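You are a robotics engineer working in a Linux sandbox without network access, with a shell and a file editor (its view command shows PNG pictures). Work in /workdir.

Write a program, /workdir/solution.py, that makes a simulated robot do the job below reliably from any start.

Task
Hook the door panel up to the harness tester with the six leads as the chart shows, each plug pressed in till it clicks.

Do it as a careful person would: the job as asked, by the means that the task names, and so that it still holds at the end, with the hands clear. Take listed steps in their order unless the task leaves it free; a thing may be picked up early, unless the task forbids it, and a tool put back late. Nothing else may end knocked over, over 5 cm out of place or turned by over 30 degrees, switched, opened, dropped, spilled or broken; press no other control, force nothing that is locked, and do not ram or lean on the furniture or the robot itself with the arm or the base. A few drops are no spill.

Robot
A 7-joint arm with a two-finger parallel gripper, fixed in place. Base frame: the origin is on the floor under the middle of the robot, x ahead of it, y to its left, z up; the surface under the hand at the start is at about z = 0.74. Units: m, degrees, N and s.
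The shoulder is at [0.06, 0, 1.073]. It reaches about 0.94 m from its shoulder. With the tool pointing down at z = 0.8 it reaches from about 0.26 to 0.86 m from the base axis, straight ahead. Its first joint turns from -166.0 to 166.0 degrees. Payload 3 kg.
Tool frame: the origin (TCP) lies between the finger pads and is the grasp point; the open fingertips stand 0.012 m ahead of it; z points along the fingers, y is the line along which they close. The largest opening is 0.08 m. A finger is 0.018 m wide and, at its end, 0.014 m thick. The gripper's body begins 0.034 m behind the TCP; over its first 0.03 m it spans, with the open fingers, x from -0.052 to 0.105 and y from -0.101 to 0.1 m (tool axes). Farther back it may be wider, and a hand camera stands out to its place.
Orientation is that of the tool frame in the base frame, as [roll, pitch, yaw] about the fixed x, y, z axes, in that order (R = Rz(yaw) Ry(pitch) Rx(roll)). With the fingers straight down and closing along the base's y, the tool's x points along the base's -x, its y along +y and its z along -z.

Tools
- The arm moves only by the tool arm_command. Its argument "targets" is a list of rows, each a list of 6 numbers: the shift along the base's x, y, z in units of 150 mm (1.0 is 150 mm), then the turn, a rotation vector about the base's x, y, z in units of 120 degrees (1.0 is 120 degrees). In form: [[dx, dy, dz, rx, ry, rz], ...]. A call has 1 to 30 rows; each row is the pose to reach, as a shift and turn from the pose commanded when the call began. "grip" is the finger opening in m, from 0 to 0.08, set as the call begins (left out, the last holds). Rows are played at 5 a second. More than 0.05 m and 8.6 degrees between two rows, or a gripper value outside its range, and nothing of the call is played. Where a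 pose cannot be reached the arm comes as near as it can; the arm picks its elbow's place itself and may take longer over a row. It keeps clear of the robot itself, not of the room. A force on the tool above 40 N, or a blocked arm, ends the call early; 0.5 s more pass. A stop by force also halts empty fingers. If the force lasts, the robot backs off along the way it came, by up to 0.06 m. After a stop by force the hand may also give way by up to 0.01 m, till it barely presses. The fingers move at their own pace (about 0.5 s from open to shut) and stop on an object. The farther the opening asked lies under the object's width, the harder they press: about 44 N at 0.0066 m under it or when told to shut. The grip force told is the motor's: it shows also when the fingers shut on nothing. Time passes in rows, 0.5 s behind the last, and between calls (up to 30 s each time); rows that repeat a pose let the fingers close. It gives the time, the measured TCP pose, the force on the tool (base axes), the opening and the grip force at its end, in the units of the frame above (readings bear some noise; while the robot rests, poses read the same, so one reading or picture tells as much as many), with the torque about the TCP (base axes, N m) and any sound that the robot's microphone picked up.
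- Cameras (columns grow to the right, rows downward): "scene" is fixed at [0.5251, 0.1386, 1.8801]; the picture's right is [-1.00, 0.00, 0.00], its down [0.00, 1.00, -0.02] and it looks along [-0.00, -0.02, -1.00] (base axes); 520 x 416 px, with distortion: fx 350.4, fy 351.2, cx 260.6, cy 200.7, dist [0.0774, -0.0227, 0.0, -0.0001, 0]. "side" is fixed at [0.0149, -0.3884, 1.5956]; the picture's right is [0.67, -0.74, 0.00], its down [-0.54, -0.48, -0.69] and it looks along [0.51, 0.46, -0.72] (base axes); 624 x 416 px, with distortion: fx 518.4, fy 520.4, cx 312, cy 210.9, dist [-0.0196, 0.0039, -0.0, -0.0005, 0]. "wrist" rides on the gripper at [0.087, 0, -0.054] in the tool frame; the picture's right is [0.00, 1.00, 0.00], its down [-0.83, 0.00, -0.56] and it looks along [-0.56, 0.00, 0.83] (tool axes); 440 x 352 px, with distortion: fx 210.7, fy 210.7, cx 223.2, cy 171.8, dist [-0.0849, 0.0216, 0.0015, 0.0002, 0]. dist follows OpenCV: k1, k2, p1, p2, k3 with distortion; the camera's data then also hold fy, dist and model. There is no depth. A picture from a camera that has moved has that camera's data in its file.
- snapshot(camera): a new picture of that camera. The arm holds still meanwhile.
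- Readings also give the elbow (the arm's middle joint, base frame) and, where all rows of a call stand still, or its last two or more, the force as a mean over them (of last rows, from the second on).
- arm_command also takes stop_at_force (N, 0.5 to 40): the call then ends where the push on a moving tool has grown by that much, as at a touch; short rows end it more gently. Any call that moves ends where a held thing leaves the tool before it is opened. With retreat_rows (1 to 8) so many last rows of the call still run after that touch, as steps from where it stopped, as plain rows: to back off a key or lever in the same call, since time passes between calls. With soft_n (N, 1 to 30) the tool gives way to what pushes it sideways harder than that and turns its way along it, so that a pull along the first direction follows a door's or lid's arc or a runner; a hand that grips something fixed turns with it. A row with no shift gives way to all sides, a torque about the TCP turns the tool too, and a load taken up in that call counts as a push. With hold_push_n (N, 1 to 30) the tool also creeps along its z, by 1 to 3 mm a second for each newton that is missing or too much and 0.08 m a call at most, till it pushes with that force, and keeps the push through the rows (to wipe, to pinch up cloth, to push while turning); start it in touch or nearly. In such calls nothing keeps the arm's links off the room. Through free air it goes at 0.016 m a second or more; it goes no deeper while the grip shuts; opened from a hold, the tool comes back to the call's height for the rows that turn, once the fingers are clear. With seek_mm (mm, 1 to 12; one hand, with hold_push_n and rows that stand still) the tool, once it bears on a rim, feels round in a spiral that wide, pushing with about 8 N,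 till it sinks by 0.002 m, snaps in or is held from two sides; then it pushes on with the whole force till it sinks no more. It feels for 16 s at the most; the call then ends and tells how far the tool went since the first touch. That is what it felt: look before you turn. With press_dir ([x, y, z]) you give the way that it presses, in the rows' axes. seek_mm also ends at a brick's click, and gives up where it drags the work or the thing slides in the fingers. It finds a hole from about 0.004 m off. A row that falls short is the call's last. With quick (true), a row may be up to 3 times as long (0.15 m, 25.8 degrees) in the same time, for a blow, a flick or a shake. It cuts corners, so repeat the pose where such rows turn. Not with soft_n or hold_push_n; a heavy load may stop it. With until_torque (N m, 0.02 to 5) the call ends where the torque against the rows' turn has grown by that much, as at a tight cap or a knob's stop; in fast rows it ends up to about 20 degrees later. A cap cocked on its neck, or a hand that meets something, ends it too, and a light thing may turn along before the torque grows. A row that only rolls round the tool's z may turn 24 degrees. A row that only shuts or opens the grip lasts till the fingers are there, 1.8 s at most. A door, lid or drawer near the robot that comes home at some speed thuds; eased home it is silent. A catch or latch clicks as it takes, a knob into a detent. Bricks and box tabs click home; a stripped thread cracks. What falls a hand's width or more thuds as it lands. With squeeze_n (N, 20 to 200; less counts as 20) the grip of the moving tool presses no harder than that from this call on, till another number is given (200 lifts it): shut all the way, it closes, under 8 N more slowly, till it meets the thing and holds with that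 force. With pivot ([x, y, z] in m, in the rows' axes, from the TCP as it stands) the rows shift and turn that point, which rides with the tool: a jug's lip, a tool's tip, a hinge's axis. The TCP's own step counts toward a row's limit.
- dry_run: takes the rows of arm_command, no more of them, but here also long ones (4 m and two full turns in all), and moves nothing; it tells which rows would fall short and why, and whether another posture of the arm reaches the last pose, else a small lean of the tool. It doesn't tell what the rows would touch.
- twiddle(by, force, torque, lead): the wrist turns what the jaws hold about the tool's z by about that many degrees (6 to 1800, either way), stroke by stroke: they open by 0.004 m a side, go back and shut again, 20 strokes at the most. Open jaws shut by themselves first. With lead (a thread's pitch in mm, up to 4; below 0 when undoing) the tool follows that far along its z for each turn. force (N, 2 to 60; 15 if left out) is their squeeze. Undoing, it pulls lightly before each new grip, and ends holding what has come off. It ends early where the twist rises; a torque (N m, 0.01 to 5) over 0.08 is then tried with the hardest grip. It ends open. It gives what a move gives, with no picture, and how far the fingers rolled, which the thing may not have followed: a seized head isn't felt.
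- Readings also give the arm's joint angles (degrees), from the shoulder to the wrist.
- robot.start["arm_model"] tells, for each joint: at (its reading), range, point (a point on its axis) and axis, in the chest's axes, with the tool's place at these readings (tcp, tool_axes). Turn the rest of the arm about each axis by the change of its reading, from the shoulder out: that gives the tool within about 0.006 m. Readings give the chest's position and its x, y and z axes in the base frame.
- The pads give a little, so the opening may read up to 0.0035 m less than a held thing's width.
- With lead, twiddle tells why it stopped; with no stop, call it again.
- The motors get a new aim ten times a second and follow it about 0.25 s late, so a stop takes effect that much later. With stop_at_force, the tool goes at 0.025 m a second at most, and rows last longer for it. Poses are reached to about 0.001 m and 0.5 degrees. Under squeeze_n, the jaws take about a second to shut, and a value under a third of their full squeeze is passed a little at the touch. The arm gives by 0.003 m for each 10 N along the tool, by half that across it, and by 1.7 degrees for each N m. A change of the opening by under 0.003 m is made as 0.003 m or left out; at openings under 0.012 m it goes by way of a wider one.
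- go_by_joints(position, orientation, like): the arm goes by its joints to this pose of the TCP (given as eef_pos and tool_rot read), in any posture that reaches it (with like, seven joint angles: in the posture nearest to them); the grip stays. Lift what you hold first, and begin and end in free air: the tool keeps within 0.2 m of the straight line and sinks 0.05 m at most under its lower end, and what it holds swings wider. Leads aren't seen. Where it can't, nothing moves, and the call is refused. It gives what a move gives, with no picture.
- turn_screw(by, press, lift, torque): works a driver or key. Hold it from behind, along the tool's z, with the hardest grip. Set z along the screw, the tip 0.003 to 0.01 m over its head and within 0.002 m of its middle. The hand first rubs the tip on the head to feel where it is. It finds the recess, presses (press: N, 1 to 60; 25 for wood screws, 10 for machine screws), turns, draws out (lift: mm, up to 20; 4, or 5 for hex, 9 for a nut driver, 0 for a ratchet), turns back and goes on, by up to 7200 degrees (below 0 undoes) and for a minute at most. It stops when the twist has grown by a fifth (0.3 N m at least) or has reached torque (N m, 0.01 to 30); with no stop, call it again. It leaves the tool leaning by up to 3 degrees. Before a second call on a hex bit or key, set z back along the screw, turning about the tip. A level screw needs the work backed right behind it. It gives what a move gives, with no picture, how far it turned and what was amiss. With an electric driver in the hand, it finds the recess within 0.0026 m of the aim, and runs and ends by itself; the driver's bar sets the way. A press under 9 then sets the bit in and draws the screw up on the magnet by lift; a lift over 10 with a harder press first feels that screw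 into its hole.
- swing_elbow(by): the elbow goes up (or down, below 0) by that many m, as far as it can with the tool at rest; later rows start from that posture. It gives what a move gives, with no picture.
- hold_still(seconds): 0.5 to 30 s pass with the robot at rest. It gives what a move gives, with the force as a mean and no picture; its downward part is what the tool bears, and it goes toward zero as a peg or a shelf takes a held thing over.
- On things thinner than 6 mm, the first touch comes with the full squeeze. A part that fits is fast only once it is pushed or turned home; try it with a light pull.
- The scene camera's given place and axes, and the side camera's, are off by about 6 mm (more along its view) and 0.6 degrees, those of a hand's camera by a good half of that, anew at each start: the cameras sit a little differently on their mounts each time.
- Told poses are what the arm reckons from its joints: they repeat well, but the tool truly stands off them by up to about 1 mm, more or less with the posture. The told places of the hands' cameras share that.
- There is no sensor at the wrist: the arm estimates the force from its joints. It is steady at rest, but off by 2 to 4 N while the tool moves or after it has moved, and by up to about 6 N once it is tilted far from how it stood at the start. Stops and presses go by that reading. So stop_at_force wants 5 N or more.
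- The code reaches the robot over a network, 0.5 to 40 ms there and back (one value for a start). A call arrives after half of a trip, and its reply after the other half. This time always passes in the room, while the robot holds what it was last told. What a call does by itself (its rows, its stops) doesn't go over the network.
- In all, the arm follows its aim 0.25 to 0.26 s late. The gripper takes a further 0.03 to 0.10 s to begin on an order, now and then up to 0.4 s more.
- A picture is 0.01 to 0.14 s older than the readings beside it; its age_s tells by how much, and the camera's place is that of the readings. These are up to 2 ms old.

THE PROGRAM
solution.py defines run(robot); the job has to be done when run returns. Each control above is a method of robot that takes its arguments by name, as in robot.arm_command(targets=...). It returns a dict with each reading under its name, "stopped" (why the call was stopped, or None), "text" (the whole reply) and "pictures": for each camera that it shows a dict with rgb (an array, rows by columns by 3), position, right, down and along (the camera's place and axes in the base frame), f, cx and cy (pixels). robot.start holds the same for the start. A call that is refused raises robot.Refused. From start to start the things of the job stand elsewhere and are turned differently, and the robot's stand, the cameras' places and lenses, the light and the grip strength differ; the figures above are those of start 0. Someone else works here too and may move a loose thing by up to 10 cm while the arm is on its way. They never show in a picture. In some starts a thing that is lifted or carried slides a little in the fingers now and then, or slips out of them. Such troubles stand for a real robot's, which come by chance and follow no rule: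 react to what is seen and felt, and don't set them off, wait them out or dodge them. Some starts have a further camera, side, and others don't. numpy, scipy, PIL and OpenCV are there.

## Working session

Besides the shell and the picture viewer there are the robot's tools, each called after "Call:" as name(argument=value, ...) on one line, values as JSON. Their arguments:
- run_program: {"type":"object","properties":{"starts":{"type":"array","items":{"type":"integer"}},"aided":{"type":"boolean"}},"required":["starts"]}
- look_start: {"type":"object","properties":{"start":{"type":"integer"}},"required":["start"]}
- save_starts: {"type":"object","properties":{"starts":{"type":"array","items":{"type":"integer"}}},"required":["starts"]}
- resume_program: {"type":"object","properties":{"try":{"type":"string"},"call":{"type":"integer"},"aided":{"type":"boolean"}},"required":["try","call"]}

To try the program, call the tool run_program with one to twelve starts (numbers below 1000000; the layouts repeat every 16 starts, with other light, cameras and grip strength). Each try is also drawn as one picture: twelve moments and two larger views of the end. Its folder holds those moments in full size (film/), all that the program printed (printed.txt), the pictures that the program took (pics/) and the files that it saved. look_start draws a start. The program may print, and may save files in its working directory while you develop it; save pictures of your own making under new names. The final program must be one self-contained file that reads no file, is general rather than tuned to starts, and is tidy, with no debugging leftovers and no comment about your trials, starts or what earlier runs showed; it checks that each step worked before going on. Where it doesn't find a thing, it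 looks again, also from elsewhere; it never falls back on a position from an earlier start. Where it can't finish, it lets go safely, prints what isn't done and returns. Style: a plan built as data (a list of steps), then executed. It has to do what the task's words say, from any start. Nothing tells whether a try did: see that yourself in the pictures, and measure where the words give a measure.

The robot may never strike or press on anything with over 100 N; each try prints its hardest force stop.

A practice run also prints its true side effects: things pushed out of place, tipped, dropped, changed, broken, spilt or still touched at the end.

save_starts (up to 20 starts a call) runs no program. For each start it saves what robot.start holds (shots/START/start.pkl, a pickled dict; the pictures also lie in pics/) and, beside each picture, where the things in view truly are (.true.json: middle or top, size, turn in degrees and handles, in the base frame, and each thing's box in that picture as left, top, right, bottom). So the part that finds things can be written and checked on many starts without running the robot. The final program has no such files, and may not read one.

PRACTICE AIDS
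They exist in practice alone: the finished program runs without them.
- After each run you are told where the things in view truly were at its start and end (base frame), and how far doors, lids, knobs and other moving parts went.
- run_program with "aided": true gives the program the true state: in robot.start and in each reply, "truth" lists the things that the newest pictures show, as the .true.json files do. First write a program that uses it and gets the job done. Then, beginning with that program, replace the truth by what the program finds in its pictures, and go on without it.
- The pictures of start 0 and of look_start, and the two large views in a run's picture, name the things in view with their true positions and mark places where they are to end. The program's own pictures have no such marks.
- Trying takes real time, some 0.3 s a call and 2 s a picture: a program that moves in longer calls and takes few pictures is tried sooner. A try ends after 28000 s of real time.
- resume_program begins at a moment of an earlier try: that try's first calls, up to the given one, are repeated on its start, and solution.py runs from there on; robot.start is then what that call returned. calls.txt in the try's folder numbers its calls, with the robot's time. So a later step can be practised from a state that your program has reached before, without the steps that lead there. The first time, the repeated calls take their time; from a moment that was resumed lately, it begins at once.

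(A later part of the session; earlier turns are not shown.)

```bash
cd /workdir && sed -n 1,380p src/g_job.py
```

```text
# ---------------------------------------------------------------- the job

CRUISE_Z = TABLE_Z + 0.26           # the tool passes over the plugged leads at this height
SNAG_Z = TABLE_Z + 0.19             # below this the hand can be caught in them
HANG_Z = TABLE_Z + CABLE + 0.05     # a lead hangs clear of the table from this height
HANG_OFF = 0.05                     # and this far behind the held plug
UPRIGHT = 4.0                       # a plug is stood up to this angle from the fingers' line
SLANT = 30.0                        # and can be plugged in up to this one
LIGHT_GRIP, FIRM_GRIP = 20, 200
LIGHT_PUSH, FIRM_PUSH = 12, 28
FINGERTIP = 0.013                   # ahead of the tool's origin
PROUD = 0.0013                      # a plug that stands higher than this is not home
THICKEST = 0.0042                   # one that stands on a cable is lower than this


def cheapest(options, extra):
    """The best of some (cost, thing), where extra(thing) is a further cost that is slow to find."""
    best = (np.inf, None)
    for cost, thing in sorted(options, key=lambda option: option[0]):
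        if cost >= best[0]:
            break
        best = min(best, (cost + extra(thing), thing), key=lambda option: option[0])
    return best[1]


def backed(pose, by):
    """A tool pose drawn back along its fingers."""
    return pose @ frame(Z * -by)


def is_plug(opening):
    return THICK - 0.002 < opening < WIDE + 0.0012


class Job:
    """The robot's actions, and what it has learnt about the bench."""

    def __init__(self, robot):
        self.robot, self.arm = robot, Arm(robot)
        self.bench = self.balance = self.wiring = None
        self.lead = self.hold = None                            # the colour in work, and its plug in the fingers
        self.last_seen = {}                                     # colour -> where a loose plug lay
        self.views = []                                         # the newest pair of views
        self.attempt = 0                                        # how often the present step has failed
        self.tried = []                                         # the grasps tried on a plug as it lies now
        self.entries = collections.Counter()                    # how often a plug has been brought to a socket
        self.unsure = set()                                     # the sockets where one may be standing loose

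    # ------------------------------------------------------------ moving and looking

    def move(self, *goals, **options):
        """A move through free air."""
        why = self.arm.go(*goals, **options)
        if why:
            raise Trouble(f"the arm stopped: {why}")
        if np.linalg.norm(self.arm.position - goals[-1][:3, 3]) > 0.006:
            raise Trouble("the arm fell short")

    def travel(self, goal, **options):
        """Up, across and down to the goal with an empty hand."""
        start = self.arm.pose
        floor = max(start[2, 3], goal[2, 3])
        for z in (floor, max(floor, CRUISE_Z), max(floor, CRUISE_Z + 0.1)):
            above = self.arm.across(start, goal, z, 0.035)
            if not self.bench or all(self.bench.is_free(pose, 0.015) for pose in above[1:]):
                break
        self.move(*above, goal, goal, **options)

    def park(self):
        """Take the hand high above the bench, with the arm in its plain posture."""
        azimuth = heading(self.bench.top[:3, 3] if self.bench else self.arm.position)
        home = hand(turn(Z, azimuth) @ (0.56, 0, TABLE_Z + 0.41), azimuth)
        try:
            self.travel(home)
        except Trouble:
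            if self.arm.state["stopped"] or not self.arm.twisted:
                raise
        if self.arm.twisted:
            self.arm.untwist(home)

    def snap(self):
        """A picture from the hand; it also keeps the boxes' places up to date."""
        picture = self.arm.snap()
        for box in self.bench.boxes:
            follow(picture, box)
        return picture

    def view(self):
        view = View(self.snap(), self.balance)
        self.bench.mask(view)
        pose, half = self.arm.pose, self.arm.opening / 2
        view.blank(apply(pose, block((-0.03, -0.1, -0.05), (0.027, 0.1, -0.033))), [view.open])
        for side in (-1, 1):
            finger = taper(-0.034, (0.012, 0.014), 0.013, (0.010, 0.008)) + Y * (half + 0.0075)
            finger[0::2, 1] += 0.006
            view.blank(apply(pose, finger * (1, side, 1)), [view.open])
        return view

    def look_at(self, target, distance, turned=0, tilt=15):
        """Two views of a place on the table, from points well apart."""
        options = []
        for facing, less, further in itertools.product((0, -40, 40, 80, -80), range(0, tilt + 16, 15),
                                                       (0, 0.04, 0.08, 0.14)):
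            centre = self.arm.viewpoint(target, distance + further, heading(target) + facing, tilt - less)
            pair = [shifted(centre, centre[:3, 1] * side * 0.3 * distance) for side in (-1, 1)]
            options.append((abs(facing - turned) / 80 + less / 40 + further * 12, pair))

        def extra(pair):
            free = all(self.bench.is_free(pose, 0.02) for pose in pair)
            return sum(map(self.arm.strain, pair)) if free else np.inf

        pair = cheapest(options, extra)
        if pair is None:
            raise Trouble("there is no place to look from")
        self.views = []
        for pose in sorted(pair, key=lambda pose: np.linalg.norm(pose[:3, 3] - self.arm.position)):
            self.travel(pose, grip=0.08)
            self.views.append(self.view())
        self.bench.note_litter(self.views)

    # ------------------------------------------------------------ getting to know the bench

    def rough_boxes(self):
        """Find both boxes: where the fixed cameras show a row of sockets, else all round."""
        places = [(box.place[:3], box.away) for data in self.robot.start["pictures"].values()
                  for score, box, _ in socket_rows(Picture(data), "tester")[:2] if score > 0.7]
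        places = places[:2] + [(apply(frame(Z * TABLE_Z, turn(Z, a)), X * 0.58), a) for a in (0, 40, -40, 75, -75)]
        for place, away in places[self.attempt:]:
            self.travel(self.arm.viewpoint(place, 0.36, away, 15), grip=0.08)
            picture = self.arm.snap()
            boxes = find_boxes(picture)
            if boxes:
                return picture, boxes
        raise Trouble("the tester and the panel were not found")

    def survey(self):
        """Measure the boxes, the hand camera's mounting and the chart's place; read the chart."""
        overview, (tester, panel) = self.rough_boxes()
        gap, pictures = (tester.place[:3] + panel.place[:3]) / 2, [overview]
        for along, facing, tilt in ((0, 165, 12), (-0.03, 80, 0), (0, 0, 0), (0.03, -65, 22)):
            self.travel(self.arm.viewpoint(gap + tester.pose[:3, 0] * along, 0.21, tester.away + facing, tilt))
            pictures.append(self.arm.snap())
        self.travel(self.arm.viewpoint(apply(panel.pose, Y * -0.03), 0.2, panel.away, 20))
        labels = self.arm.snap()
        pictures.append(labels)
        self.arm.correction = adjust(pictures, (tester, panel))
        for box in (tester, panel):
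            prints = np.ma.masked_invalid([top_print(picture, box) for picture in pictures])
            box.face = np.float32(np.ma.median(prints, 0).filled(0))
        paper = labels.sample(labels.rgb, plane_points(panel.pose, np.arange(-0.16, 0.16, 0.001),
                                                       np.arange(-0.04, -0.027, 0.001))).reshape(-1, 3)
        white = paper[paper.sum(1) > np.percentile(paper.sum(1), 70)].mean(0)
        self.balance = white.mean() / white
        for along in (0, -0.1, 0.1):
            self.travel(self.arm.viewpoint(apply(tester.pose, (along, 0.23, 0.1)), 0.34, tester.away, -25))
            try:
                sheet = self.arm.snap()
                chart = find_chart(sheet, tester)
                self.wiring = read_chart(sheet, chart, labels, panel)
                self.bench = Bench(tester, panel, chart)
                return
            except Trouble as trouble:
                print(f"{trouble}; looking from elsewhere")
        raise Trouble("the chart could not be read")

    def loose_plugs(self, colour, around, reach):
        """The unplugged plugs of this colour in the newest views."""
        seated = [box.sockets[index] + Z * LONG / 2 for box, index in self.bench.sockets_of(colour)]
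        plugs = [pose for _, pose in find_plugs(self.views, colour, around, reach)
                 if all(np.linalg.norm(pose[:3, 3] - place) > 0.025 for place in seated)][:2 - len(seated)]
        if plugs:
            self.last_seen[colour] = np.mean([pose[:3, 3] for pose in plugs
                                              if np.linalg.norm((pose - plugs[0])[:3, 3]) < 0.12], 0)
        return plugs

    def scan_table(self):
        """Note where the leads lie."""
        for side in (1, -1):
            place = apply(self.bench.top, (0.3 * side, 0.07, 0))
            self.look_at(place, 0.36)
            for colour, _, _ in self.wiring:
                if colour not in self.last_seen:
                    self.loose_plugs(colour, place, 0.27)

    def locate(self):
        """Look for the lead's loose plugs: where they were, then all over the table."""
        places = [apply(self.bench.top, (x, y, 0)) for x, y in
                  ((-0.3, 0.07), (0.3, 0.07), (0, 0.03), (-0.45, 0), (0.45, 0), (-0.25, 0.2), (0.25, 0.2))]
        if self.lead in self.last_seen:
            places.sort(key=lambda place: np.linalg.norm(place - self.last_seen[self.lead]))
            places.insert(0, None)
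        turned = (0, 40, -40, 80)[self.attempt % 4]
        for place in places:
            try:
                if place is not None:
                    self.look_at(place, 0.36, turned)
                    if not self.loose_plugs(self.lead, place, 0.27):
                        continue
                for _ in range(2):
                    place = self.last_seen[self.lead]
                    self.look_at(place, 0.23, turned)
                    plugs = self.loose_plugs(self.lead, place, 0.15)
                    if not plugs or np.linalg.norm(self.last_seen[self.lead] - place) < 0.06:
                        break
                if plugs:
                    return plugs
            except Trouble as trouble:
                print(f"{trouble}; looking from elsewhere")
        raise Trouble(f"no loose {self.lead} plug was found")

    # ------------------------------------------------------------ picking a plug up

    def set_on(self, pose, opening, floor, clutter):
        """A grasp raised until the fingers clear the floor, and its cost by what lies there or failed there."""
        fingers = apply(pose, finger_points(opening))
        rise = max(floor - fingers[:, 2].min(), 0)
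        pose, fingers = shifted(pose, Z * rise), fingers + Z * rise
        low = fingers[fingers[:, 2] < floor + 0.014][None]
        crowd = np.min([picture.sample(mask, low) for picture, mask in clutter], 0).sum() if low.size else 0
        again = sum(np.exp(-np.linalg.norm((pose - other)[:3, 3]) / 0.02 - np.linalg.norm((pose - other)[:3, :3]))
                    for other in self.tried)
        return pose, crowd / 8 + rise * 60 + 1.5 * again

    def awkwardness(self, pose, opening):
        """The cost of coming down to a grasp, by the room and the strain; infinite where it cannot be done."""
        room = min(self.bench.room(backed(pose, by), opening) for by in (0.003, 0.05))
        if room < 0.003:
            return np.inf
        return max(0.01 - room, 0) * 50 + max(self.arm.strain(pose), self.arm.strain(backed(pose, 0.05)))

    def grasps(self, plug, narrow_cost):
        """Ways to take a plug, as (cost, (tool pose, hold, opening, plug))."""
        clutter = [(view.picture, view.clutter()) for view in self.views]
        floor = self.bench.floor(plug[:3, 3]) + 0.002
        for wide, flip, angle, roll, skew in itertools.product(
                (True, False), (0, 180), range(-90, 91, 10), (0, -12, 12, -22, 22, -34, 34), (0, -14, 14)):
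            hold = Hold((0.002 * np.sign(angle), 0, 0.004) + turn(Y, angle)[:, 2] * 0.003, angle, wide)
            pose = (plug @ frame(rotation=turn(Z, flip + roll)) @ inverse(hold.pose)
                    @ frame(rotation=turn(Z, skew)))
            lean = angle_between(pose[:3, 2], -Z)
            if lean > 42:
                continue
            opening = hold.width + 0.009 + 0.0002 * abs(roll) + 0.0004 * abs(skew)
            pose, cost = self.set_on(pose, opening, floor, clutter)
            hold.middle = apply(inverse(pose), plug[:3, 3]) * (1, 0, 1)
            cost += (max(abs(angle) - 15, 0) / 50 + (abs(roll) / 20) ** 2 + abs(skew) / 14 + lean / 150
                     + 1.2 * (angle < 0) + narrow_cost * (not wide) + 250 * max(hold.middle[2] - 0.0135, 0))
            if hold.middle[2] < 0.0175:
                yield cost, (pose, hold, opening, plug)

    def best_grasp(self, plugs, box, index):
        """The best way to take one of the plugs for this socket, or None where the hand has no room."""
        narrow = self.insertion(Hold((-0.005, 0, 0.012), UPRIGHT + 6, False), box, index, box.place[:3])
        options = [option for plug in plugs for option in self.grasps(plug, 4.0 * (narrow is None))]
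        return cheapest(options, lambda grasp: self.awkwardness(grasp[0], grasp[2]))

    def come_round(self, pose, hold, opening):
        """Bring the open fingers round a plug: from above or, if something lies beside it, along its length."""
        above = backed(pose, 0.025)
        self.move(above)
        if self.arm.touch(pose):
            return
        for way in np.array((-0.03, 0.03)) * hold.side:
            aside = unit(pose[:3, 0] * (1, 1, 0)) * way
            if self.awkwardness(shifted(pose, aside), opening) < np.inf:
                self.move(backed(self.arm.pose, 0.015), shifted(above, aside), step=0.015)
                if self.arm.touch(shifted(pose, aside)) and self.arm.touch(pose):
                    return
        raise Trouble("something was in the way")

    def pick(self, grasp, plugs):
        pose, hold, opening, plug = grasp
        self.tried.append(pose)
        for x, y, _ in apply(inverse(pose), [other[:3, 3] for other in plugs]):
            if abs(x) < 0.025 and 0.02 < abs(y) < opening / 2 + 0.025:
                pose = pose @ frame(Y * -np.copysign(0.002, y))
        self.travel(backed(pose, 0.05), grip=opening)
        score, seen = PlugFit([self.view()], self.lead).near(plug)
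        if score < 0.3 or np.linalg.norm((seen - plug)[:3, 3]) > 0.007:
            raise Trouble("the plug is no longer where it lay")
        self.come_round(seen @ inverse(plug) @ pose, hold, opening)
        self.arm.play([self.arm.pose], grip=0.0, squeeze_n=LIGHT_GRIP)
        width = self.arm.opening
        if not THICK - 0.002 < width < np.hypot(THICK, WIDE) + 0.001:
            raise Trouble(f"the fingers closed to {width:.4f} m, which is no plug")
        self.hold = Hold(hold.middle, hold.angle, width > (THICK + WIDE) / 2 - 0.0003)
        self.move(shifted(self.arm.pose, Z * 0.06), step=0.02)
        self.hold.wide = self.arm.opening > (THICK + WIDE) / 2 - 0.0003
        self.measure(beyond=10)

    def pinch(self, plug):
        """Take the lead by its cable, close to a plug that the hand cannot get at."""
        centre, views, opening, options = plug[:3, 3], self.views, 0.022, []
        self.look_at(centre, 0.23, tilt=45)
        clutter = [(view.picture, view.clutter()) for view in views]
        for point, direction in cable_runs(views + self.views, self.lead, centre, 0.13):
            apart = np.linalg.norm(point - centre)
            for flip, tilt in itertools.product((0, 180), (0, 20, -20, 35, -35) if 0.035 < apart < 0.12 else ()):
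                pose, cost = self.set_on(backed(hand(point, direction + flip, tilt), 0.006), opening,
                                         self.bench.floor(point) + 0.0005, clutter)
                options.append((cost + apart * 15 + abs(tilt) / 50 + 3 * max(plug[:3, 2] @ unit(point - centre), 0), pose))
        pose = cheapest(options, lambda pose: self.awkwardness(pose, opening))
        if pose is None:
            raise Trouble("the hand has no room to take the lead")
        self.tried.append(pose)
        self.travel(backed(pose, 0.05), grip=opening)
        self.move(backed(pose, 0.025))
        self.arm.touch(pose)
        self.arm.play([self.arm.pose], grip=0.0, squeeze_n=LIGHT_GRIP)
        if not 0.0008 < self.arm.opening < 0.009:
            raise Trouble("the fingers missed the cable")
        ahead = np.copysign(np.linalg.norm(centre - pose[:3, 3]), apply(inverse(pose), centre)[0])
        self.hold = Hold((ahead, 0, 0.004), np.copysign(90, ahead), True)
        self.move(shifted(self.arm.pose, Z * 0.06), step=0.02)

    def measure(self, beyond=0):
        """See how the plug sits in the fingers, heeding turns beyond so many degrees; returns the picture."""
        if not is_plug(self.arm.opening):
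            raise Trouble(f"the fingers stand at {self.arm.opening:.4f} m: the plug is askew or has slipped out")
        picture = self.snap()
        match, seen = fit_hold(picture, self.arm.pose, self.lead, self.balance, self.hold)
        change = max(abs(seen.angle - self.hold.angle), np.linalg.norm(seen.middle - self.hold.middle) / 0.0005)
        if match > 0.26 and self.hold.angle > -40 and change > beyond:
            self.hold = seen
        return picture

    # ------------------------------------------------------------ standing a plug up

    def walls(self):
        """Top edges to lever a plug's nose against, as (point, outward direction, cost of being near the sockets)."""
        for box, y, cost in ((self.bench.tester, 0.065, 0), (self.bench.tester, 0.03, 0.4), (self.bench.tester, 0.0, 0.7),
                             (self.bench.panel, -0.035, 0.7)):
            for side in (-1, 1):
                yield apply(box.pose, (side * BOX_END, y, 0)), box.pose[:3, 0] * side, cost

    def levering(self, edge, outward, lean, skew):
        """Tool poses that swing the held plug into line by leaning its nose on a wall, and the new hold."""
        hold, sign = self.hold, self.hold.side
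        axis = hold.pose[:3, 2]
        lever = (hold.tip - Z * 0.003) @ axis + 0.005
        pivot = hold.tip - axis * lever
        outward = turn(Z, skew) @ outward
        half, across = (0.0035, 0.005) if hold.wide else (0.005, 0.0035)
        edge = edge + outward * across * abs(np.tan(np.radians(skew)))
        lean = min(lean, abs(hold.angle) - UPRIGHT)
        slants = np.linspace(abs(hold.angle) - lean, UPRIGHT, int((abs(hold.angle) - lean - UPRIGHT) / 4) + 2)
        stages = [(slant, lean) for slant in slants] + [(UPRIGHT, a) for a in np.linspace(lean, 0, int(lean / 4) + 2)]
        poses = []
        for slant, tilt in stages:
            sin, cos = np.sin(np.radians(slant)), np.cos(np.radians(slant))
            depth = np.interp(slant, (UPRIGHT, 60), (0.008, 0.015))
            place = edge + outward * (lever * sin + half * cos) + Z * (lever * cos - depth)
            poses.append(hand(place, heading(outward * sign), -sign * tilt) @ frame(-pivot))
        after = Hold(pivot + turn(Y, sign * UPRIGHT)[:, 2] * (lever - TIP), sign * UPRIGHT, hold.wide, sign)
        return [shifted(poses[0], outward * 0.006)] + poses, after, outward

    def stand_up(self):
        """Turn the held plug until it points along the fingers."""
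        anchor, options = self.bench.anchor(self.lead), []
        for (edge, outward, cost), lean, skew in itertools.product(self.walls(), (24, 16, 8, 0), (0, -25, 25)):
            if anchor is None or np.linalg.norm(edge - anchor) < CABLE - 0.085:
                cost += np.linalg.norm(edge - self.arm.position) * 5 + (24 - lean) / 40 + abs(skew) / 50
                options.append((cost + 3 * (outward @ self.bench.outward(self.arm.position) < 0),
                                self.levering(edge, outward, lean, skew)))

        def extra(option):
            poses = option[0]
            if min(self.bench.room(pose, self.hold.width) for pose in poses[::3] + poses[-1:]) < 0.003:
                return np.inf
            return max(self.arm.strain(poses[0]), self.arm.strain(poses[-1]))

        best = cheapest(options, extra)
        if best is None:
            raise Trouble("there is no wall to stand the plug up against")
        poses, after, outward = best
        self.carry(shifted(poses[0], Z * 0.03 + outward * 0.008), TABLE_Z + 0.15)
        if not self.arm.touch(poses[0]):
            raise Trouble("something was in the way")
```

```bash
cd /workdir && sed -n 381,720p src/g_job.py; cat src/h_plan.py
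```

```text
        self.move(*poses[1:], squeeze_n=LIGHT_GRIP)
        self.hold = after
        self.move(shifted(self.arm.pose, outward * 0.004), shifted(self.arm.pose, outward * 0.008 + Z * 0.012))
        self.climb_out()
        self.measure()

    # ------------------------------------------------------------ carrying a lead

    def carry(self, goal, z):
        """Take the held plug over to a goal at about this height, as far as its lead allows."""
        start, anchor = self.arm.pose, self.bench.anchor(self.lead)
        for z in (max(z, goal[2, 3]), max(CRUISE_Z, goal[2, 3])):
            across = self.arm.across(start, goal, z, 0.025)
            if min(self.bench.room(pose, WIDE) for pose in across) > 0.01:
                break
        if anchor is not None:
            leash = CABLE - 0.085 - abs(self.hold.middle[0])
            for pose in across:
                apart = np.linalg.norm((pose[:3, 3] - anchor)[:2])
                top = anchor[2] + np.sqrt(max(leash ** 2 - apart ** 2, 0))
                pose[2, 3] = min(z, max(top, min(start[2, 3], goal[2, 3])))
        self.move(*across, goal, step=0.03)

    def lay_tail(self, place, goal):
        """Lift a free lead clear, lay its hanging end at a place, and come down to the goal."""
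        start = self.arm.pose
        over = frame(place + unit(goal[:3, 0] * (1, 1, 0)) * HANG_OFF * self.hold.side, goal[:3, :3])
        z = HANG_Z + 0.17 * (np.linalg.norm((start - over)[:2, 3]) > 0.25)
        self.move(self.arm.at_height(start, HANG_Z), *self.arm.across(start, over, z, 0.027), step=0.03)
        way = goal[:3, 3] - over[:3, 3]
        level = unit(way * (1, 1, 0))
        arc = [shifted(over, radius * (level * np.cos(a) + Z * np.sin(a)))
               for a, radius in zip(np.linspace(np.pi / 2, np.arctan2(way[2], way @ level), 12),
                                    np.linspace(CABLE - 0.06, np.linalg.norm(way), 12))]
        self.move(*(self.arm.at_height(pose, pose[2, 3]) for pose in arc), goal, step=0.025)

    def put_down(self):
        """Lay the held plug on a clear part of the table, away from where it lay."""
        sockets, shunned = self.bench.sockets_of(self.lead), self.tried[-1][:3, 3] * (1, 1, 0) + Z * TABLE_Z
        if sockets:
            place = self.bench.tail_place(*sockets[0], [self.lead], shunned)[1]
            nose = heading(place - self.bench.anchor(self.lead))
        else:
            place = self.bench.lead_place(self.arm.position, [self.lead], shunned)[1]
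            nose = heading(-self.bench.outward(place))
        topple, options = not self.hold.wide and abs(self.hold.angle) < SLANT, []
        for swing, lean in itertools.product(range(-135, 181, 45), (30, 15, 0)):
            tilt = np.clip(90 - abs(self.hold.angle), 0, lean) * self.hold.side
            facing, cost = nose + swing + 180 * (self.hold.side > 0), abs(swing) / 90 - abs(tilt) / 60
            if topple:
                facing, tilt, cost = nose + swing, -self.hold.angle, abs(abs(swing) - 90) / 30
            options.append((cost, hand(place + Z * (0.05 + 0.011 * topple), facing, tilt) @ frame(-self.hold.middle)))
        goal = cheapest(options, lambda pose: self.awkwardness(shifted(pose, Z * -0.035), 0.03))
        if goal is None:
            goal = hand(place + Z * 0.06, heading(place))
        if sockets:
            self.carry(goal, CRUISE_Z)
        else:
            self.lay_tail(place + self.bench.outward(place) * 0.14, goal)
        self.last_seen[self.lead], self.tried = place, []
        self.arm.touch(shifted(goal, Z * -0.035))
        if topple:
            self.release()
            way = self.arm.pose[:3, 1] * -np.sign(self.arm.pose[:3, 1] @ turn(Z, nose)[:, 0])
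            self.arm.touch(shifted(self.arm.pose, way * 0.025))

    def release(self):
        """Open the fingers a little."""
        if self.arm.opening < WIDE + 0.003 or self.hold:
            self.arm.play([self.arm.pose], grip=max(self.arm.opening, THICK) + 0.012)
        self.hold = None

    def shed(self, facing):
        """Give a loop that has caught the camera some slack, and turn the hand about the camera to this facing."""
        camera = self.arm.told_mount[:3, 3]
        x, y, _ = apply(inverse(self.bench.top) @ self.arm.pose, camera)
        inward = np.array((np.clip(x, -0.08, 0.08) - x, 0.05 - y, 0))
        place = apply(self.bench.top, (x, y, 0.185) + inward * 0.05 / max(np.linalg.norm(inward), 0.05))
        azimuth, now, _ = self.arm.parts(self.arm.pose)
        poses = (hand(place, step) @ frame(-camera)
                 for step in np.linspace(now, np.clip(facing, azimuth - 120, azimuth + 210), 20))
        self.arm.touch(self.arm.pose, *itertools.takewhile(lambda pose: self.bench.room(pose, WIDE) > 0, poses))

    def climb_out(self):
        """Raise the hand upright out of the plugged leads, shedding any loop that it catches."""
        facing = self.arm.parts(self.arm.pose)[1]
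        for swing, force in ((0, 8), (100, 8), (-100, 8), (170, 8), (-170, 8), (0, 25)):
            if (self.arm.pose @ self.arm.told_mount)[2, 3] > SNAG_Z + 0.045:
                return
            if swing:
                self.shed(facing + swing)
            upright = hand(self.arm.position, self.arm.parts(self.arm.pose)[1])
            self.arm.touch(self.arm.at_height(upright, max(upright[2, 3], SNAG_Z)), force=force)

    def let_go(self):
        """Open the fingers and raise the hand."""
        self.release()
        if self.arm.position[2] < SNAG_Z:
            self.arm.touch(backed(self.arm.pose, 0.035), force=8)
        self.climb_out()
        if self.arm.position[2] < CRUISE_Z:
            self.arm.go(self.arm.at_height(self.arm.pose, CRUISE_Z))

    def recover(self):
        """Get the hand empty and clear after a step that failed, and see whether the boxes have stayed put."""
        if self.arm.slipped:
            self.arm.play([self.arm.pose] * 5)
        self.arm.ease()
        if self.hold and self.arm.opening > 0.0008:
            try:
                self.climb_out()
                self.put_down()
            except Trouble as trouble:
                print(f"while putting the lead down: {trouble}")
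        if self.hold and self.tried:
            self.last_seen[self.lead], self.tried = np.r_[self.arm.position[:2], TABLE_Z], []
        self.let_go()
        if self.arm.twisted:
            self.park()
        if self.bench:
            self.look_at(self.bench.middle, 0.3)

    # ------------------------------------------------------------ plugging in

    def insertion(self, hold, box, index, toward):
        """The tool pose with the plug's tip at the socket's mouth, or None where there is no room."""
        options, near = [], np.linalg.norm(self.arm.position - box.sockets[index]) < 0.11
        for facing in box.away + np.array((0, 180) if hold.wide else (90, -90)):
            pose = hand(box.sockets[index], facing, -hold.angle) @ frame(-hold.tip)
            if abs(hold.angle) < SLANT and self.bench.room(shifted(pose, -Z * 0.005), hold.width) > 0:
                tail = turn(Z, facing)[:, 0] * hold.side
                swing = abs(self.arm.parts(pose)[1] - self.arm.parts(self.arm.pose)[1])
                options.append((swing / (30 if near else 250) - 0.3 * tail @ unit(toward - pose[:3, 3]), pose))
        return cheapest(options, self.entanglement)

    def entanglement(self, pose):
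        """The cost of a pose at a socket: the arm's strain, and more if the camera is among plugged leads."""
        camera = (pose @ self.arm.told_mount)[:3, 3]
        among = any(np.linalg.norm((box.sockets[index] - camera)[:2]) < 0.06 for box, index in self.bench.seated)
        return self.arm.strain(pose) + 1.0 * among

    def fetch(self, box, index):
        """Take a loose plug of the lead, stand it up and bring it over the socket."""
        plugs = self.locate()
        grasp = None if self.tried and self.attempt % 3 == 2 else self.best_grasp(plugs, box, index)
        if grasp is None:
            self.pinch(plugs[0])
            raise Trouble("the plug has to be laid elsewhere first")
        self.pick(grasp, plugs)
        toward = self.slack_side(box, index)
        for enough in (SLANT - 10, SLANT - 3, SLANT - 3):
            if abs(self.hold.angle) > enough:
                self.stand_up()
        pose = self.insertion(self.hold, box, index, toward)
        if pose is None or self.hold.overlap < 5:
            raise Trouble("held like this, the plug cannot go into its socket")
        if self.bench.sockets_of(self.lead):
            self.carry(shifted(pose, Z * 0.045), CRUISE_Z - 0.02)
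        else:
            self.last_seen[self.lead] = toward
            self.lay_tail(toward + unit(toward - box.sockets[index]) * (0.02, 0.02, 0), shifted(pose, Z * 0.045))

    def slack_side(self, box, index):
        """Where the lead runs to from this socket: its plugged end, or a resting place for its loose one."""
        anchor = self.bench.anchor(self.lead)
        return self.bench.tail_place(box, index, [self.lead])[1] if anchor is None else anchor

    def aim(self, box, index):
        """From above the socket: the tool pose at its mouth, and the side on which a cable lies across it, if any."""
        for _ in range(3):
            picture = self.measure()
            pose = self.insertion(self.hold, box, index, self.slack_side(box, index))
            if pose is None:
                raise Trouble("the plug has turned in the fingers")
            if np.linalg.norm((pose - self.arm.pose)[:2, 3]) < 0.015:
                offset = socket_offset(picture, box, index)
                return shifted(pose, offset), cable_side(picture, box.sockets[index] + offset)
            self.carry(shifted(pose, Z * 0.045), self.arm.position[2] + 0.04)
        raise Trouble("the socket or the plug does not stay put")

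    def enter(self, box, index):
        """From above the socket: feel for the hole and press the plug in, gently if it is held by its edge.
        A cable in the way is pushed aside with the plug; returns whether there may be one."""
        firm, earlier = self.hold.overlap > 35, self.entries[box, index]
        self.arm.play([self.arm.pose] * 2, grip=0.0, squeeze_n=FIRM_GRIP if firm else LIGHT_GRIP)
        self.entries[box, index] += 1 if firm else 0.5
        for again in range(3):
            pose, cable = self.aim(box, index)
            if again or earlier >= 1:
                cable = turn(Z, 110 * (again + int(earlier))) @ (X if cable is None else cable)
            start = shifted(pose, Z * 0.0012 - (0 if cable is None else cable * 0.016))
            self.move(shifted(start, Z * 0.034), shifted(start, Z * 0.019), step=0.015)
            self.unsure.add((box, index))
            self.arm.clicked = False
            self.arm.touch(start)
            if cable is not None:
                self.arm.touch(shifted(pose, Z * 0.0012))
            self.arm.press(FIRM_PUSH if firm else LIGHT_PUSH, seek_mm=4)
            tip = apply(self.arm.pose, self.hold.tip) - box.sockets[index]
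            if self.arm.clicked or tip[2] < -0.0035 and np.linalg.norm(tip[:2]) < 0.0035:
                return cable is not None
            self.arm.ease()
            self.arm.go(shifted(self.arm.pose, Z * 0.015), step=0.01)
            self.move(shifted(pose, Z * 0.045), step=0.015)
        raise Trouble("the plug did not go into its socket")

    def over(self, box, index, height):
        """The upright tool pose nearest the present one that is square to a socket, its fingertips this high."""
        facing = box.away + 90 * np.round((self.arm.parts(self.arm.pose)[1] - box.away) / 90)
        return hand(box.sockets[index] + Z * (height + FINGERTIP), facing)

    def see_rise(self, box, index):
        """How high the plug between the open fingers is seen to stand on its socket, or None if it does not show."""
        picture, seat = self.snap(), self.over(box, index, LONG / 2 - FINGERTIP)
        wide = abs(seat[:3, 1] @ box.pose[:3, 0]) > 0.7
        match, rise = fit_rise(picture, shifted(seat, socket_offset(picture, box, index)), self.lead, self.balance, wide)
        return rise if match > 0.2 else None

    def feel_rise(self, box, index):
        """Come down lightly on the shoulders of a plug in this socket; how high it stands, or None for no plug."""
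        for _ in range(3):
            if self.arm.touch(self.over(box, index, LONG - 0.008), step=0.001, force=5):
                return None
            if not self.arm.slipped:
                break
        return self.arm.position[2] - self.over(box, index, LONG)[2, 3]

    def thumb(self, box, index):
        """Press on the shoulders of a plug that stands in this socket; how high it stands then, or None for no plug."""
        self.move(self.over(box, index, LONG + 0.013), step=0.01)
        self.arm.play([self.arm.pose] * 2, grip=0.0095)
        rise = self.feel_rise(box, index)
        for presses in range(4):
            if rise is None or rise < PROUD and (presses or self.arm.clicked):
                break
            self.arm.press(FIRM_PUSH, rows=8)
            if presses:
                self.arm.go(*[shifted(self.arm.pose, Z * -0.003)] * 4, step=0.001)
            self.arm.ease()
            self.arm.go(shifted(self.arm.pose, Z * 0.004))
            rise = self.feel_rise(box, index)
        self.arm.go(shifted(self.arm.pose, Z * 0.004))
        self.release()
        return rise

    def seat(self, box, index):
        """From above the socket: get the held plug home and let go of it; returns as `thumb` does.
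        If a cable may be caught under it, it is drawn out and put in again from another side."""
        while True:
            crossed = self.enter(box, index)
            self.release()
            rise = self.see_rise(box, index) if self.arm.clicked else None
            if not crossed or self.entries[box, index] > 2 or rise is not None and rise < 0.7 * PROUD:
                return self.thumb(box, index) if rise is None or rise > PROUD else rise
            self.draw_out(box, index)

    def revisit(self, box, index):
        """Come over a socket with an empty hand and press on the plug there; returns as `thumb` does."""
        self.look_at(box.sockets[index], 0.3)
        pose = cheapest([(0, hand(box.sockets[index] + Z * 0.06, box.away + turned)) for turned in (0, 180)],
                        self.entanglement)
        if pose is None:
            raise Trouble("the socket is out of reach")
        self.travel(pose, grip=0.03)
        return self.thumb(box, index)

    def draw_out(self, box, index):
        """Take hold of the plug that stands in this socket and lift it out."""
        hold, pops = Hold((-0.002, 0, 0.009), UPRIGHT + 6, True), self.arm.pops
        pose = self.insertion(hold, box, index, self.slack_side(box, index))
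        if pose is None or not self.arm.touch(shifted(pose, Z * 0.015), shifted(pose, Z * -0.007)):
            raise Trouble("something was in the way")
        self.arm.play([self.arm.pose], grip=0.0, squeeze_n=FIRM_GRIP)
        self.hold = hold
        self.move(shifted(pose, Z * 0.01), shifted(pose, Z * 0.045), step=0.005)
        self.arm.pops = pops

    def is_home(self, box, index, rise):
        """Whether a plug that stands this high is in. Once it has been in several times, its click will do."""
        return rise is not None and rise < (THICKEST if self.arm.clicked and self.entries[box, index] > 2 else PROUD)

    def plug_in(self, colour, box, index):
        """Get a plug of this lead into the socket, pressed right home."""
        self.lead, rise = colour, None
        self.arm.clicked &= self.attempt > 0
        if self.arm.twisted:
            self.park()
        if (box, index) in self.unsure:
            rise = self.revisit(box, index)
            if rise is None:
                self.unsure.remove((box, index))
                self.let_go()
        if not self.is_home(box, index, rise):
            (self.fetch if rise is None else self.draw_out)(box, index)
            if not self.is_home(box, index, self.seat(box, index)):
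                raise Trouble("the plug has not gone home")
        self.bench.seated[box, index] = colour
        self.bench.litter.pop(colour, None)
        self.let_go()

    def inspect(self):
        """Look over the sockets, and feel them if more plugs were heard to come out than are seen missing."""
        for side in (-1, 1):
            self.look_at(self.bench.middle + self.bench.top[:3, 0] * 0.08 * side, 0.27)
            for box, index in list(self.bench.seated):
                if SOCKET_X[index] * side > 0 and is_empty(self.views, self.bench.seated[box, index], box.sockets[index]):
                    self.note_loose(box, index)
        if self.arm.pops > 0:
            for box, index in list(self.bench.seated):
                self.arm.clicked = False
                rise = self.revisit(box, index)
                self.let_go()
                if rise is None or rise > PROUD and not self.arm.clicked and self.entries[box, index] < 3:
                    self.note_loose(box, index)
        self.arm.pops = 0

    def note_loose(self, box, index):
        colour = self.bench.seated.pop((box, index))
        print(f"the {colour} plug has come out of {box.name} socket {index + 1}")
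        self.last_seen[colour] = box.sockets[index]
        self.arm.pops -= 1


# ---------------------------------------------------------------- the plan

Step = collections.namedtuple("Step", "name action arguments tries")
PATIENCE = 2400                     # s; after this a step that fails is not begun again


def plugging_steps(job):
    """A step for each empty socket. Inner and short leads go first, and each lead's outer socket,
    so that a loose end never has to lie across plugs that are in."""
    leads = []
    for colour, tester_socket, panel_socket in job.wiring:
        ends = sorted([(job.bench.panel, panel_socket), (job.bench.tester, tester_socket)],
                      key=lambda end: -abs(end[1] - 2.5))
        leads.append((abs(ends[0][1] - 2.5), abs(tester_socket - panel_socket), colour, ends))
    return [Step(f"{colour} lead into {box.name} socket {index + 1}", job.plug_in, (colour, box, index), 8)
            for _, _, colour, ends in sorted(leads, key=lambda lead: lead[:2])
            for box, index in ends if (box, index) not in job.bench.seated]


def succeeds(job, name, action, *arguments):
    try:
        action(*arguments)
    except (Trouble, job.robot.Refused) as trouble:
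        print(f"{name}: {trouble}")
        return False
    return True


def execute(job, plan):
    """Do the steps in turn; one that fails is begun afresh with an empty hand."""
    for step in plan:
        job.tried = []
        for job.attempt in range(step.tries):
            if succeeds(job, step.name, step.action, *step.arguments):
                break
            succeeds(job, "get the hand clear", job.recover)
            if job.arm.state["clock"] > PATIENCE:
                return


def run(robot):
    job = Job(robot)
    execute(job, [Step("survey the bench", job.survey, (), 3)])
    if job.bench:
        execute(job, [Step("look for the leads", job.scan_table, (), 2)])
        for _ in range(3):
            if plugging_steps(job):
                execute(job, plugging_steps(job) + [Step("check the sockets", job.inspect, (), 2)])
    execute(job, [Step("park the hand", job.park, (), 2)])
    undone = [step.name for step in plugging_steps(job)] if job.bench else ["all of the job"]
    print("Not done: " + "; ".join(undone) if undone else "All twelve plugs have clicked home.")
```

```bash
cd /workdir && cat src/z_dev.py; ls runs | tail -40
```

```text
# ======== dev tail ========
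import pickle, time, traceback
LOG = []
class Jpeg:
    def __init__(s, rgb): s.buf = cv2.imencode('.jpg', rgb, [cv2.IMWRITE_JPEG_QUALITY, 97, cv2.IMWRITE_JPEG_SAMPLING_FACTOR, cv2.IMWRITE_JPEG_SAMPLING_FACTOR_444])[1]
    def __reduce__(s): return eval, ("__import__('cv2').imdecode(__import__('numpy').frombuffer(b, 'uint8'), 1)", {'b': s.buf.tobytes()})
class Spy:
    def __init__(s, robot): s._r = robot; s.start = robot.start; s.n = 0; s.truth = None; s.job = None; s.clock = 0; s.Refused = robot.Refused
    def __getattr__(s, name):
        f = getattr(s._r, name)
        def call(**kw):
            r = f(**kw); s.n += 1; s.clock = r.get('clock', s.clock)
            if r.get('truth'): s.truth = r['truth']
            stack = [x.name for x in traceback.extract_stack()[:-1] if x.name not in ('call', 'wrapped', 'go', 'play', 'move', 'snap', 'view', 'run', '_run', 'execute', '<module>', '_run_code', '_run_module_as_main', 'plug_in', 'succeeds', 'dev_run', 'press')][-3:]
            if name in ('arm_command', 'swing_elbow', 'go_by_joints'):
                F = np.linalg.norm(r['contact_force'])
                LOG.append(dict(kind='move', n=s.n, name=name, kw={k: v for k, v in kw.items() if k != 'targets'}, rows=len(kw.get('targets', [])), stack=stack, r={k: v for k, v in r.items() if k not in ('pictures', 'truth', 'text')}))
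                if r['stopped'] or r.get('heard') or F > 9 or name == 'go_by_joints':
                    note('   call', s.n, '/'.join(stack), 'F', np.round(r['contact_force']).astype(int).tolist(), (r['stopped'] or '')[:70], r.get('heard', ''), np.round(np.array(r.get('the tool went since the first touch', [])) * 1000, 1).tolist())
            if name == 'snapshot':
                a = s.job.arm
                p = dict(r['pictures'][kw['camera']]); p['rgb'] = Jpeg(np.asarray(p['rgb'], np.uint8))
                LOG.append(dict(kind='pic', n=s.n, cam=kw['camera'], pic=p, truth=r.get('truth'), pose=a.pose, opening=a.state['opening'], stack=stack))
            return r
        return call
def note(*a):
    with open('notes.txt', 'a') as f: f.write(' '.join(str(x) for x in a) + '\n')
def print(*a): note('!!', *a)
def wrap_method(name, after, before=None):
    f = getattr(Job, name)
    def wrapped(self, *a, **k):
        if before: before(self, *a, **k)
        try: r = f(self, *a, **k)
        except (Trouble, self.robot.Refused): raise
        except Exception as e:
            note('!!!! BUG', traceback.format_exc()[-900:]); raise Trouble('bug')
        if after: after(self, r, *a, **k)
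        return r
    setattr(Job, name, wrapped)
def true_hold(job, colour):
    for t in job.robot.truth or []:
        if t['name'] == colour + ' plug':
            c = apply(inverse(job.arm.pose), t['centre'])
            if np.linalg.norm(c) < 0.035: return c, t.get('tilt')
_fit_hold = fit_hold
FITS = []
def fit_hold(*a):
    r = _fit_hold(*a); FITS.append((r[0], r[1], a[4])); return r
def after_measure(job, pic, *a, **k):
    h = job.hold; c = apply(h.pose, Z * 0.005); ax = job.arm.pose[:3, :3] @ h.pose[:3, 2]; m, f, g = FITS[-1]
    LOG.append(dict(kind='hold', n=job.robot.n, hold=(h.middle, h.angle, h.wide), guess=(g.middle, g.angle, g.wide), colour=job.lead))
    t = true_hold(job, job.lead)
    note('  hold@%d' % job.robot.n, '%s %.0f w%d ov%d' % (np.round(f.middle * 1000, 1).tolist(), f.angle, f.wide, f.overlap), 'guess %s %.0f' % (np.round(g.middle[[0, 2]] * 1000).tolist(), g.angle), 'match %.2f' % m, 'used' if h is f else 'KEPT',
         '| err %s tilt %.0f true %s' % (np.round((c - t[0]) * 1000, 1).tolist(), angle_between(ax, -Z), t[1]) if t else '')
wrap_method('measure', after_measure)
def after_grasp(job, r, plugs, *a, **k):
    LOG.append(dict(kind='plugs', n=job.robot.n, plugs=plugs, chosen=r and r[3], pose=r and r[0]))
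    if r is None: return note('  no grasp', [np.round((inverse(job.bench.top) @ p)[:3, 3], 3).tolist() for p in plugs])
    pose, hold, opening, plug = r; P = inverse(job.bench.top) @ plug
    c = apply(plug, Z * 0.005); err = [c - t['centre'] for t in job.robot.truth or [] if t['name'].endswith('plug') and np.linalg.norm(c - t['centre']) < 0.02]
    note('  grasp@%d' % job.robot.n, 'plug', np.round(P[:3, 3], 3).tolist(), 'r %.2f' % np.linalg.norm(plug[:2, 3]), 'head %.0f pitch %.0f xup %.2f' % (heading(P[:3, 2]), 90 - angle_between(plug[:3, 2], Z), abs(plug[2, 0])), '| ang %d w%d' % (hold.angle, hold.wide), 'lean %.0f open %.0f' % (angle_between(pose[:3, 2], -Z), opening * 1000), 'of', len(plugs), 'err', np.round(np.array(err[:1]) * 1000, 1).tolist())
wrap_method('best_grasp', after_grasp)
def dump_state(job, tag):
    b = job.bench
    LOG.append(dict(kind='state', n=job.robot.n, tag=tag, seated={(k[0].name, k[1]): v for k, v in b.seated.items()}, last_seen=dict(job.last_seen), litter={k: np.float16(v) for k, v in b.litter.items()}, places=[x.place.copy() for x in b.boxes]))
def before_plug(job, colour, box, index):
    dump_state(job, (colour, box.name, index))
    note('==', colour, box.name, index + 1, 'call', job.robot.n, 't %.0f' % job.robot.clock, 'q', np.round(job.arm.state['joint angles']).astype(int).tolist())
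wrap_method('plug_in', None, before_plug)
wrap_method('recover', None)
wrap_method('inspect', None)
wrap_method('put_down', lambda job, r: note('  put down at', np.round(apply(inverse(job.bench.top), job.last_seen[job.lead])[:2], 2).tolist(), 'call', job.robot.n))
wrap_method('pinch', lambda job, r, *a: note('  pinched', np.round(job.hold.middle, 3).tolist(), 'opening', job.arm.opening, 'call', job.robot.n))
def true_z(job, box, index):
    return [round((t['centre'][2] - (0.809 if box.name == 'tester' else 0.783)) * 1000) for t in job.robot.truth or [] if t['name'].endswith('plug') and np.linalg.norm(np.array(t['centre']) - box.sockets[index]) < 0.025]
_fit_rise = fit_rise
def fit_rise(picture, seat, colour, balance, wide):
    r = _fit_rise(picture, seat, colour, balance, wide); FITS.append(r); LOG.append(dict(kind='rise', seat=seat, colour=colour, wide=wide, fit=r)); return r
wrap_method('see_rise', lambda job, r, box, index: note('  looks@%d' % job.robot.n, r is not None and r < PROUD, 'match %.2f rise %.1f' % (FITS[-1][0], FITS[-1][1] * 1000), 'true', true_z(job, box, index)))
wrap_method('feel_rise', lambda job, r, box, index: note('  felt@%d' % job.robot.n, r if r is None else round(r * 1000, 1)))
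wrap_method('aim', lambda job, r, box, index: r[1] is None or note('  cable@%d' % job.robot.n, '%.0f' % wrap(heading(r[1]) - box.away)))
wrap_method('draw_out', lambda job, r, box, index: note('  drawn out@%d' % job.robot.n))
BENCH0 = []
wrap_method('survey', lambda job, r: BENCH0.extend([job.bench.tester.place.copy(), job.bench.panel.place.copy(), job.bench.chart]))
wrap_method('scan_table', lambda job, r: note({k: np.round(apply(inverse(job.bench.top), v)[:2], 2).tolist() for k, v in job.last_seen.items()}))
def finish(job):
    b = job.bench
    pickle.dump(dict(log=LOG, corr=job.arm.correction, balance=job.balance, wiring=job.wiring, bench=BENCH0, faces=b and [x.face for x in b.boxes]), open('log.pkl', 'wb'))
def restore(job, rundir, call):
    D = pickle.load(open('/workdir/runs/%s/log.pkl' % rundir, 'rb'))
    job.arm.correction, job.balance, job.wiring = D['corr'], D['balance'], D['wiring']
    BENCH0.extend(D['bench'])
    b = job.bench = Bench(Box('tester', *D['bench'][0]), Box('panel', *D['bench'][1]), D['bench'][2])
    e = [e for e in D['log'] if e['kind'] == 'state' and e['n'] <= call][-1]
    for box, face, place in zip(b.boxes, D['faces'], e['places']): box.face, box.place = face, place
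    b.seated = {(getattr(b, k[0]), k[1]): v for k, v in e['seated'].items()}
    job.last_seen = dict(e['last_seen']); b.litter = {k: np.float32(v) for k, v in e['litter'].items()}
    job.robot.n = call
_run, _init = run, Job.__init__
def init(self, robot): _init(self, robot); robot.job = self
Job.__init__ = init
def dev_run(robot, body):
    spy = Spy(robot); t0 = time.process_time()
    try: body(spy)
    except Exception: note('!!!!', traceback.format_exc()[-1200:])
    job = spy.job
    try:
        for cam in robot.start['pictures']: job.arm.snap(cam)
    finally:
        note('END seated', len(job.bench.seated) if job.bench else 0, 't %.0f' % spy.clock, 'cpu %.0f' % (time.process_time() - t0))
        finish(job)
def resumed(robot, rundir, call):
    st = dict(robot.start)
    if 'wrist' not in st.get('pictures', {}): st['pictures'] = robot._r.snapshot(camera='wrist')['pictures']
    if 'arm_model' not in st:
        import os
        n = int(rundir.split('start')[1]); n = n if os.path.exists('/workdir/shots/%d' % n) else n % 16
        st['arm_model'] = pickle.load(open('/workdir/shots/%d/start.pkl' % n, 'rb'))['arm_model']
    robot.start = st
    job = Job(robot); restore(job, rundir, call)
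    return job
ORDER = [('white', 'panel', 4), ('white', 'tester', 2), ('blue', 'panel', 1), ('blue', 'tester', 3), ('red', 'panel', 0), ('red', 'tester', 1), ('green', 'panel', 5), ('green', 'tester', 4), ('yellow', 'tester', 0), ('yellow', 'panel', 2), ('orange', 'tester', 5), ('orange', 'panel', 3)]
def moment(robot, cases):
    for start, call, step in cases:
        clock = [float(l.split()[1]) for l in open('/workdir/runs/031_start%d/calls.txt' % start) if l.split()[0] == str(call)][0]
        if abs(clock - robot.start['clock']) < 0.11: break
    job = resumed(robot, '037_start%d' % start, call); b = job.bench
    b.seated = {(getattr(b, n), i): c for c, n, i in ORDER[:step]}
    job.lead, name, index = ORDER[step]
    dump_state(job, ORDER[step]); job.hold = Hold((-0.002, 0, 0.009), 10, job.arm.opening > 0.0162)
    return job, getattr(b, name), index
019_start16
020_start16
021_start16
022_start16
022_start19
023_start21
023_start22
024_start22
025_start22
026_start22
027_start22
028_start22
029_start22
030_start22
031_start28
031_start29
031_start30
031_start31
031_start32
031_start33
031_start34
031_start35
031_start36
031_start37
031_start38
031_start39
032_start29
033_start29
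034_start0
035_start29
036_start29
037_start29
037_start30
037_start32
037_start34
037_start35
037_start39
038_start32
039_start34
040_start39
```

```bash
cd /workdir && python show.py 038_start32 0 999 2 2 && cp v/show.png v/s32.png && python show.py 039_start34 0 999 2 2 && cp v/show.png v/s34.png && python show.py 040_start39 0 999 2 2 && cp v/show.png v/s39.png; cat show.py; cat runs/038_start32/notes.txt
```

```text
4
4
4
# usage: show.py rundir from_call to_call [cols scale]   -> v/show.png
from dev import *
d=glob.glob('runs/'+sys.argv[1])[0]; a,b=int(sys.argv[2]),int(sys.argv[3])
cols=int(sys.argv[4]) if len(sys.argv)>4 else 4; sc=float(sys.argv[5]) if len(sys.argv)>5 else 1.0
only=sys.argv[6] if len(sys.argv)>6 else None
D=pickle.load(open(d+'/log.pkl','rb')); L=D['log']; ims=[]
for i,e in enumerate(L):
    if e['kind']!='pic' or not a<=e['n']<=b: continue
    if only and not any(o in ' '.join(e['stack']+[e['cam']]) for o in only.split(',')): continue
    p=Picture(e['pic'],D['corr'] if e['cam']=='wrist' else np.eye(4))
    im=cv2.resize(p.rgb[...,::-1].astype(np.uint8),None,fx=sc,fy=sc,interpolation=cv2.INTER_CUBIC)
    for f in L[i+1:i+6]:
        if f['kind']=='hold' and f['n']==e['n']: draw(im,p,e['pose']@Hold(*f['hold']).pose,sc)
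        if f['kind']=='plugs' and f['n']-e['n']<=2:
            for T in f['plugs']: draw(im,p,T,sc)
    cv2.putText(im,'%d %s'%(e['n'],' '.join(s for s in e['stack'] if s not in('snap','view','run'))[-40:]),(3,12),0,0.45,(0,255,255),1); ims.append(im)
mont(ims,'v/show.png',cols,1); print(len(ims))
  hold@379 [-2.1, -0.0, 9.6] 8 w1 ov196 guess [-2.0, 9.0] 10 match 0.26 KEPT | err [-0.6, 0.1, 0.5] tilt 0 true 2
END seated 7 t 796 cpu 1
```

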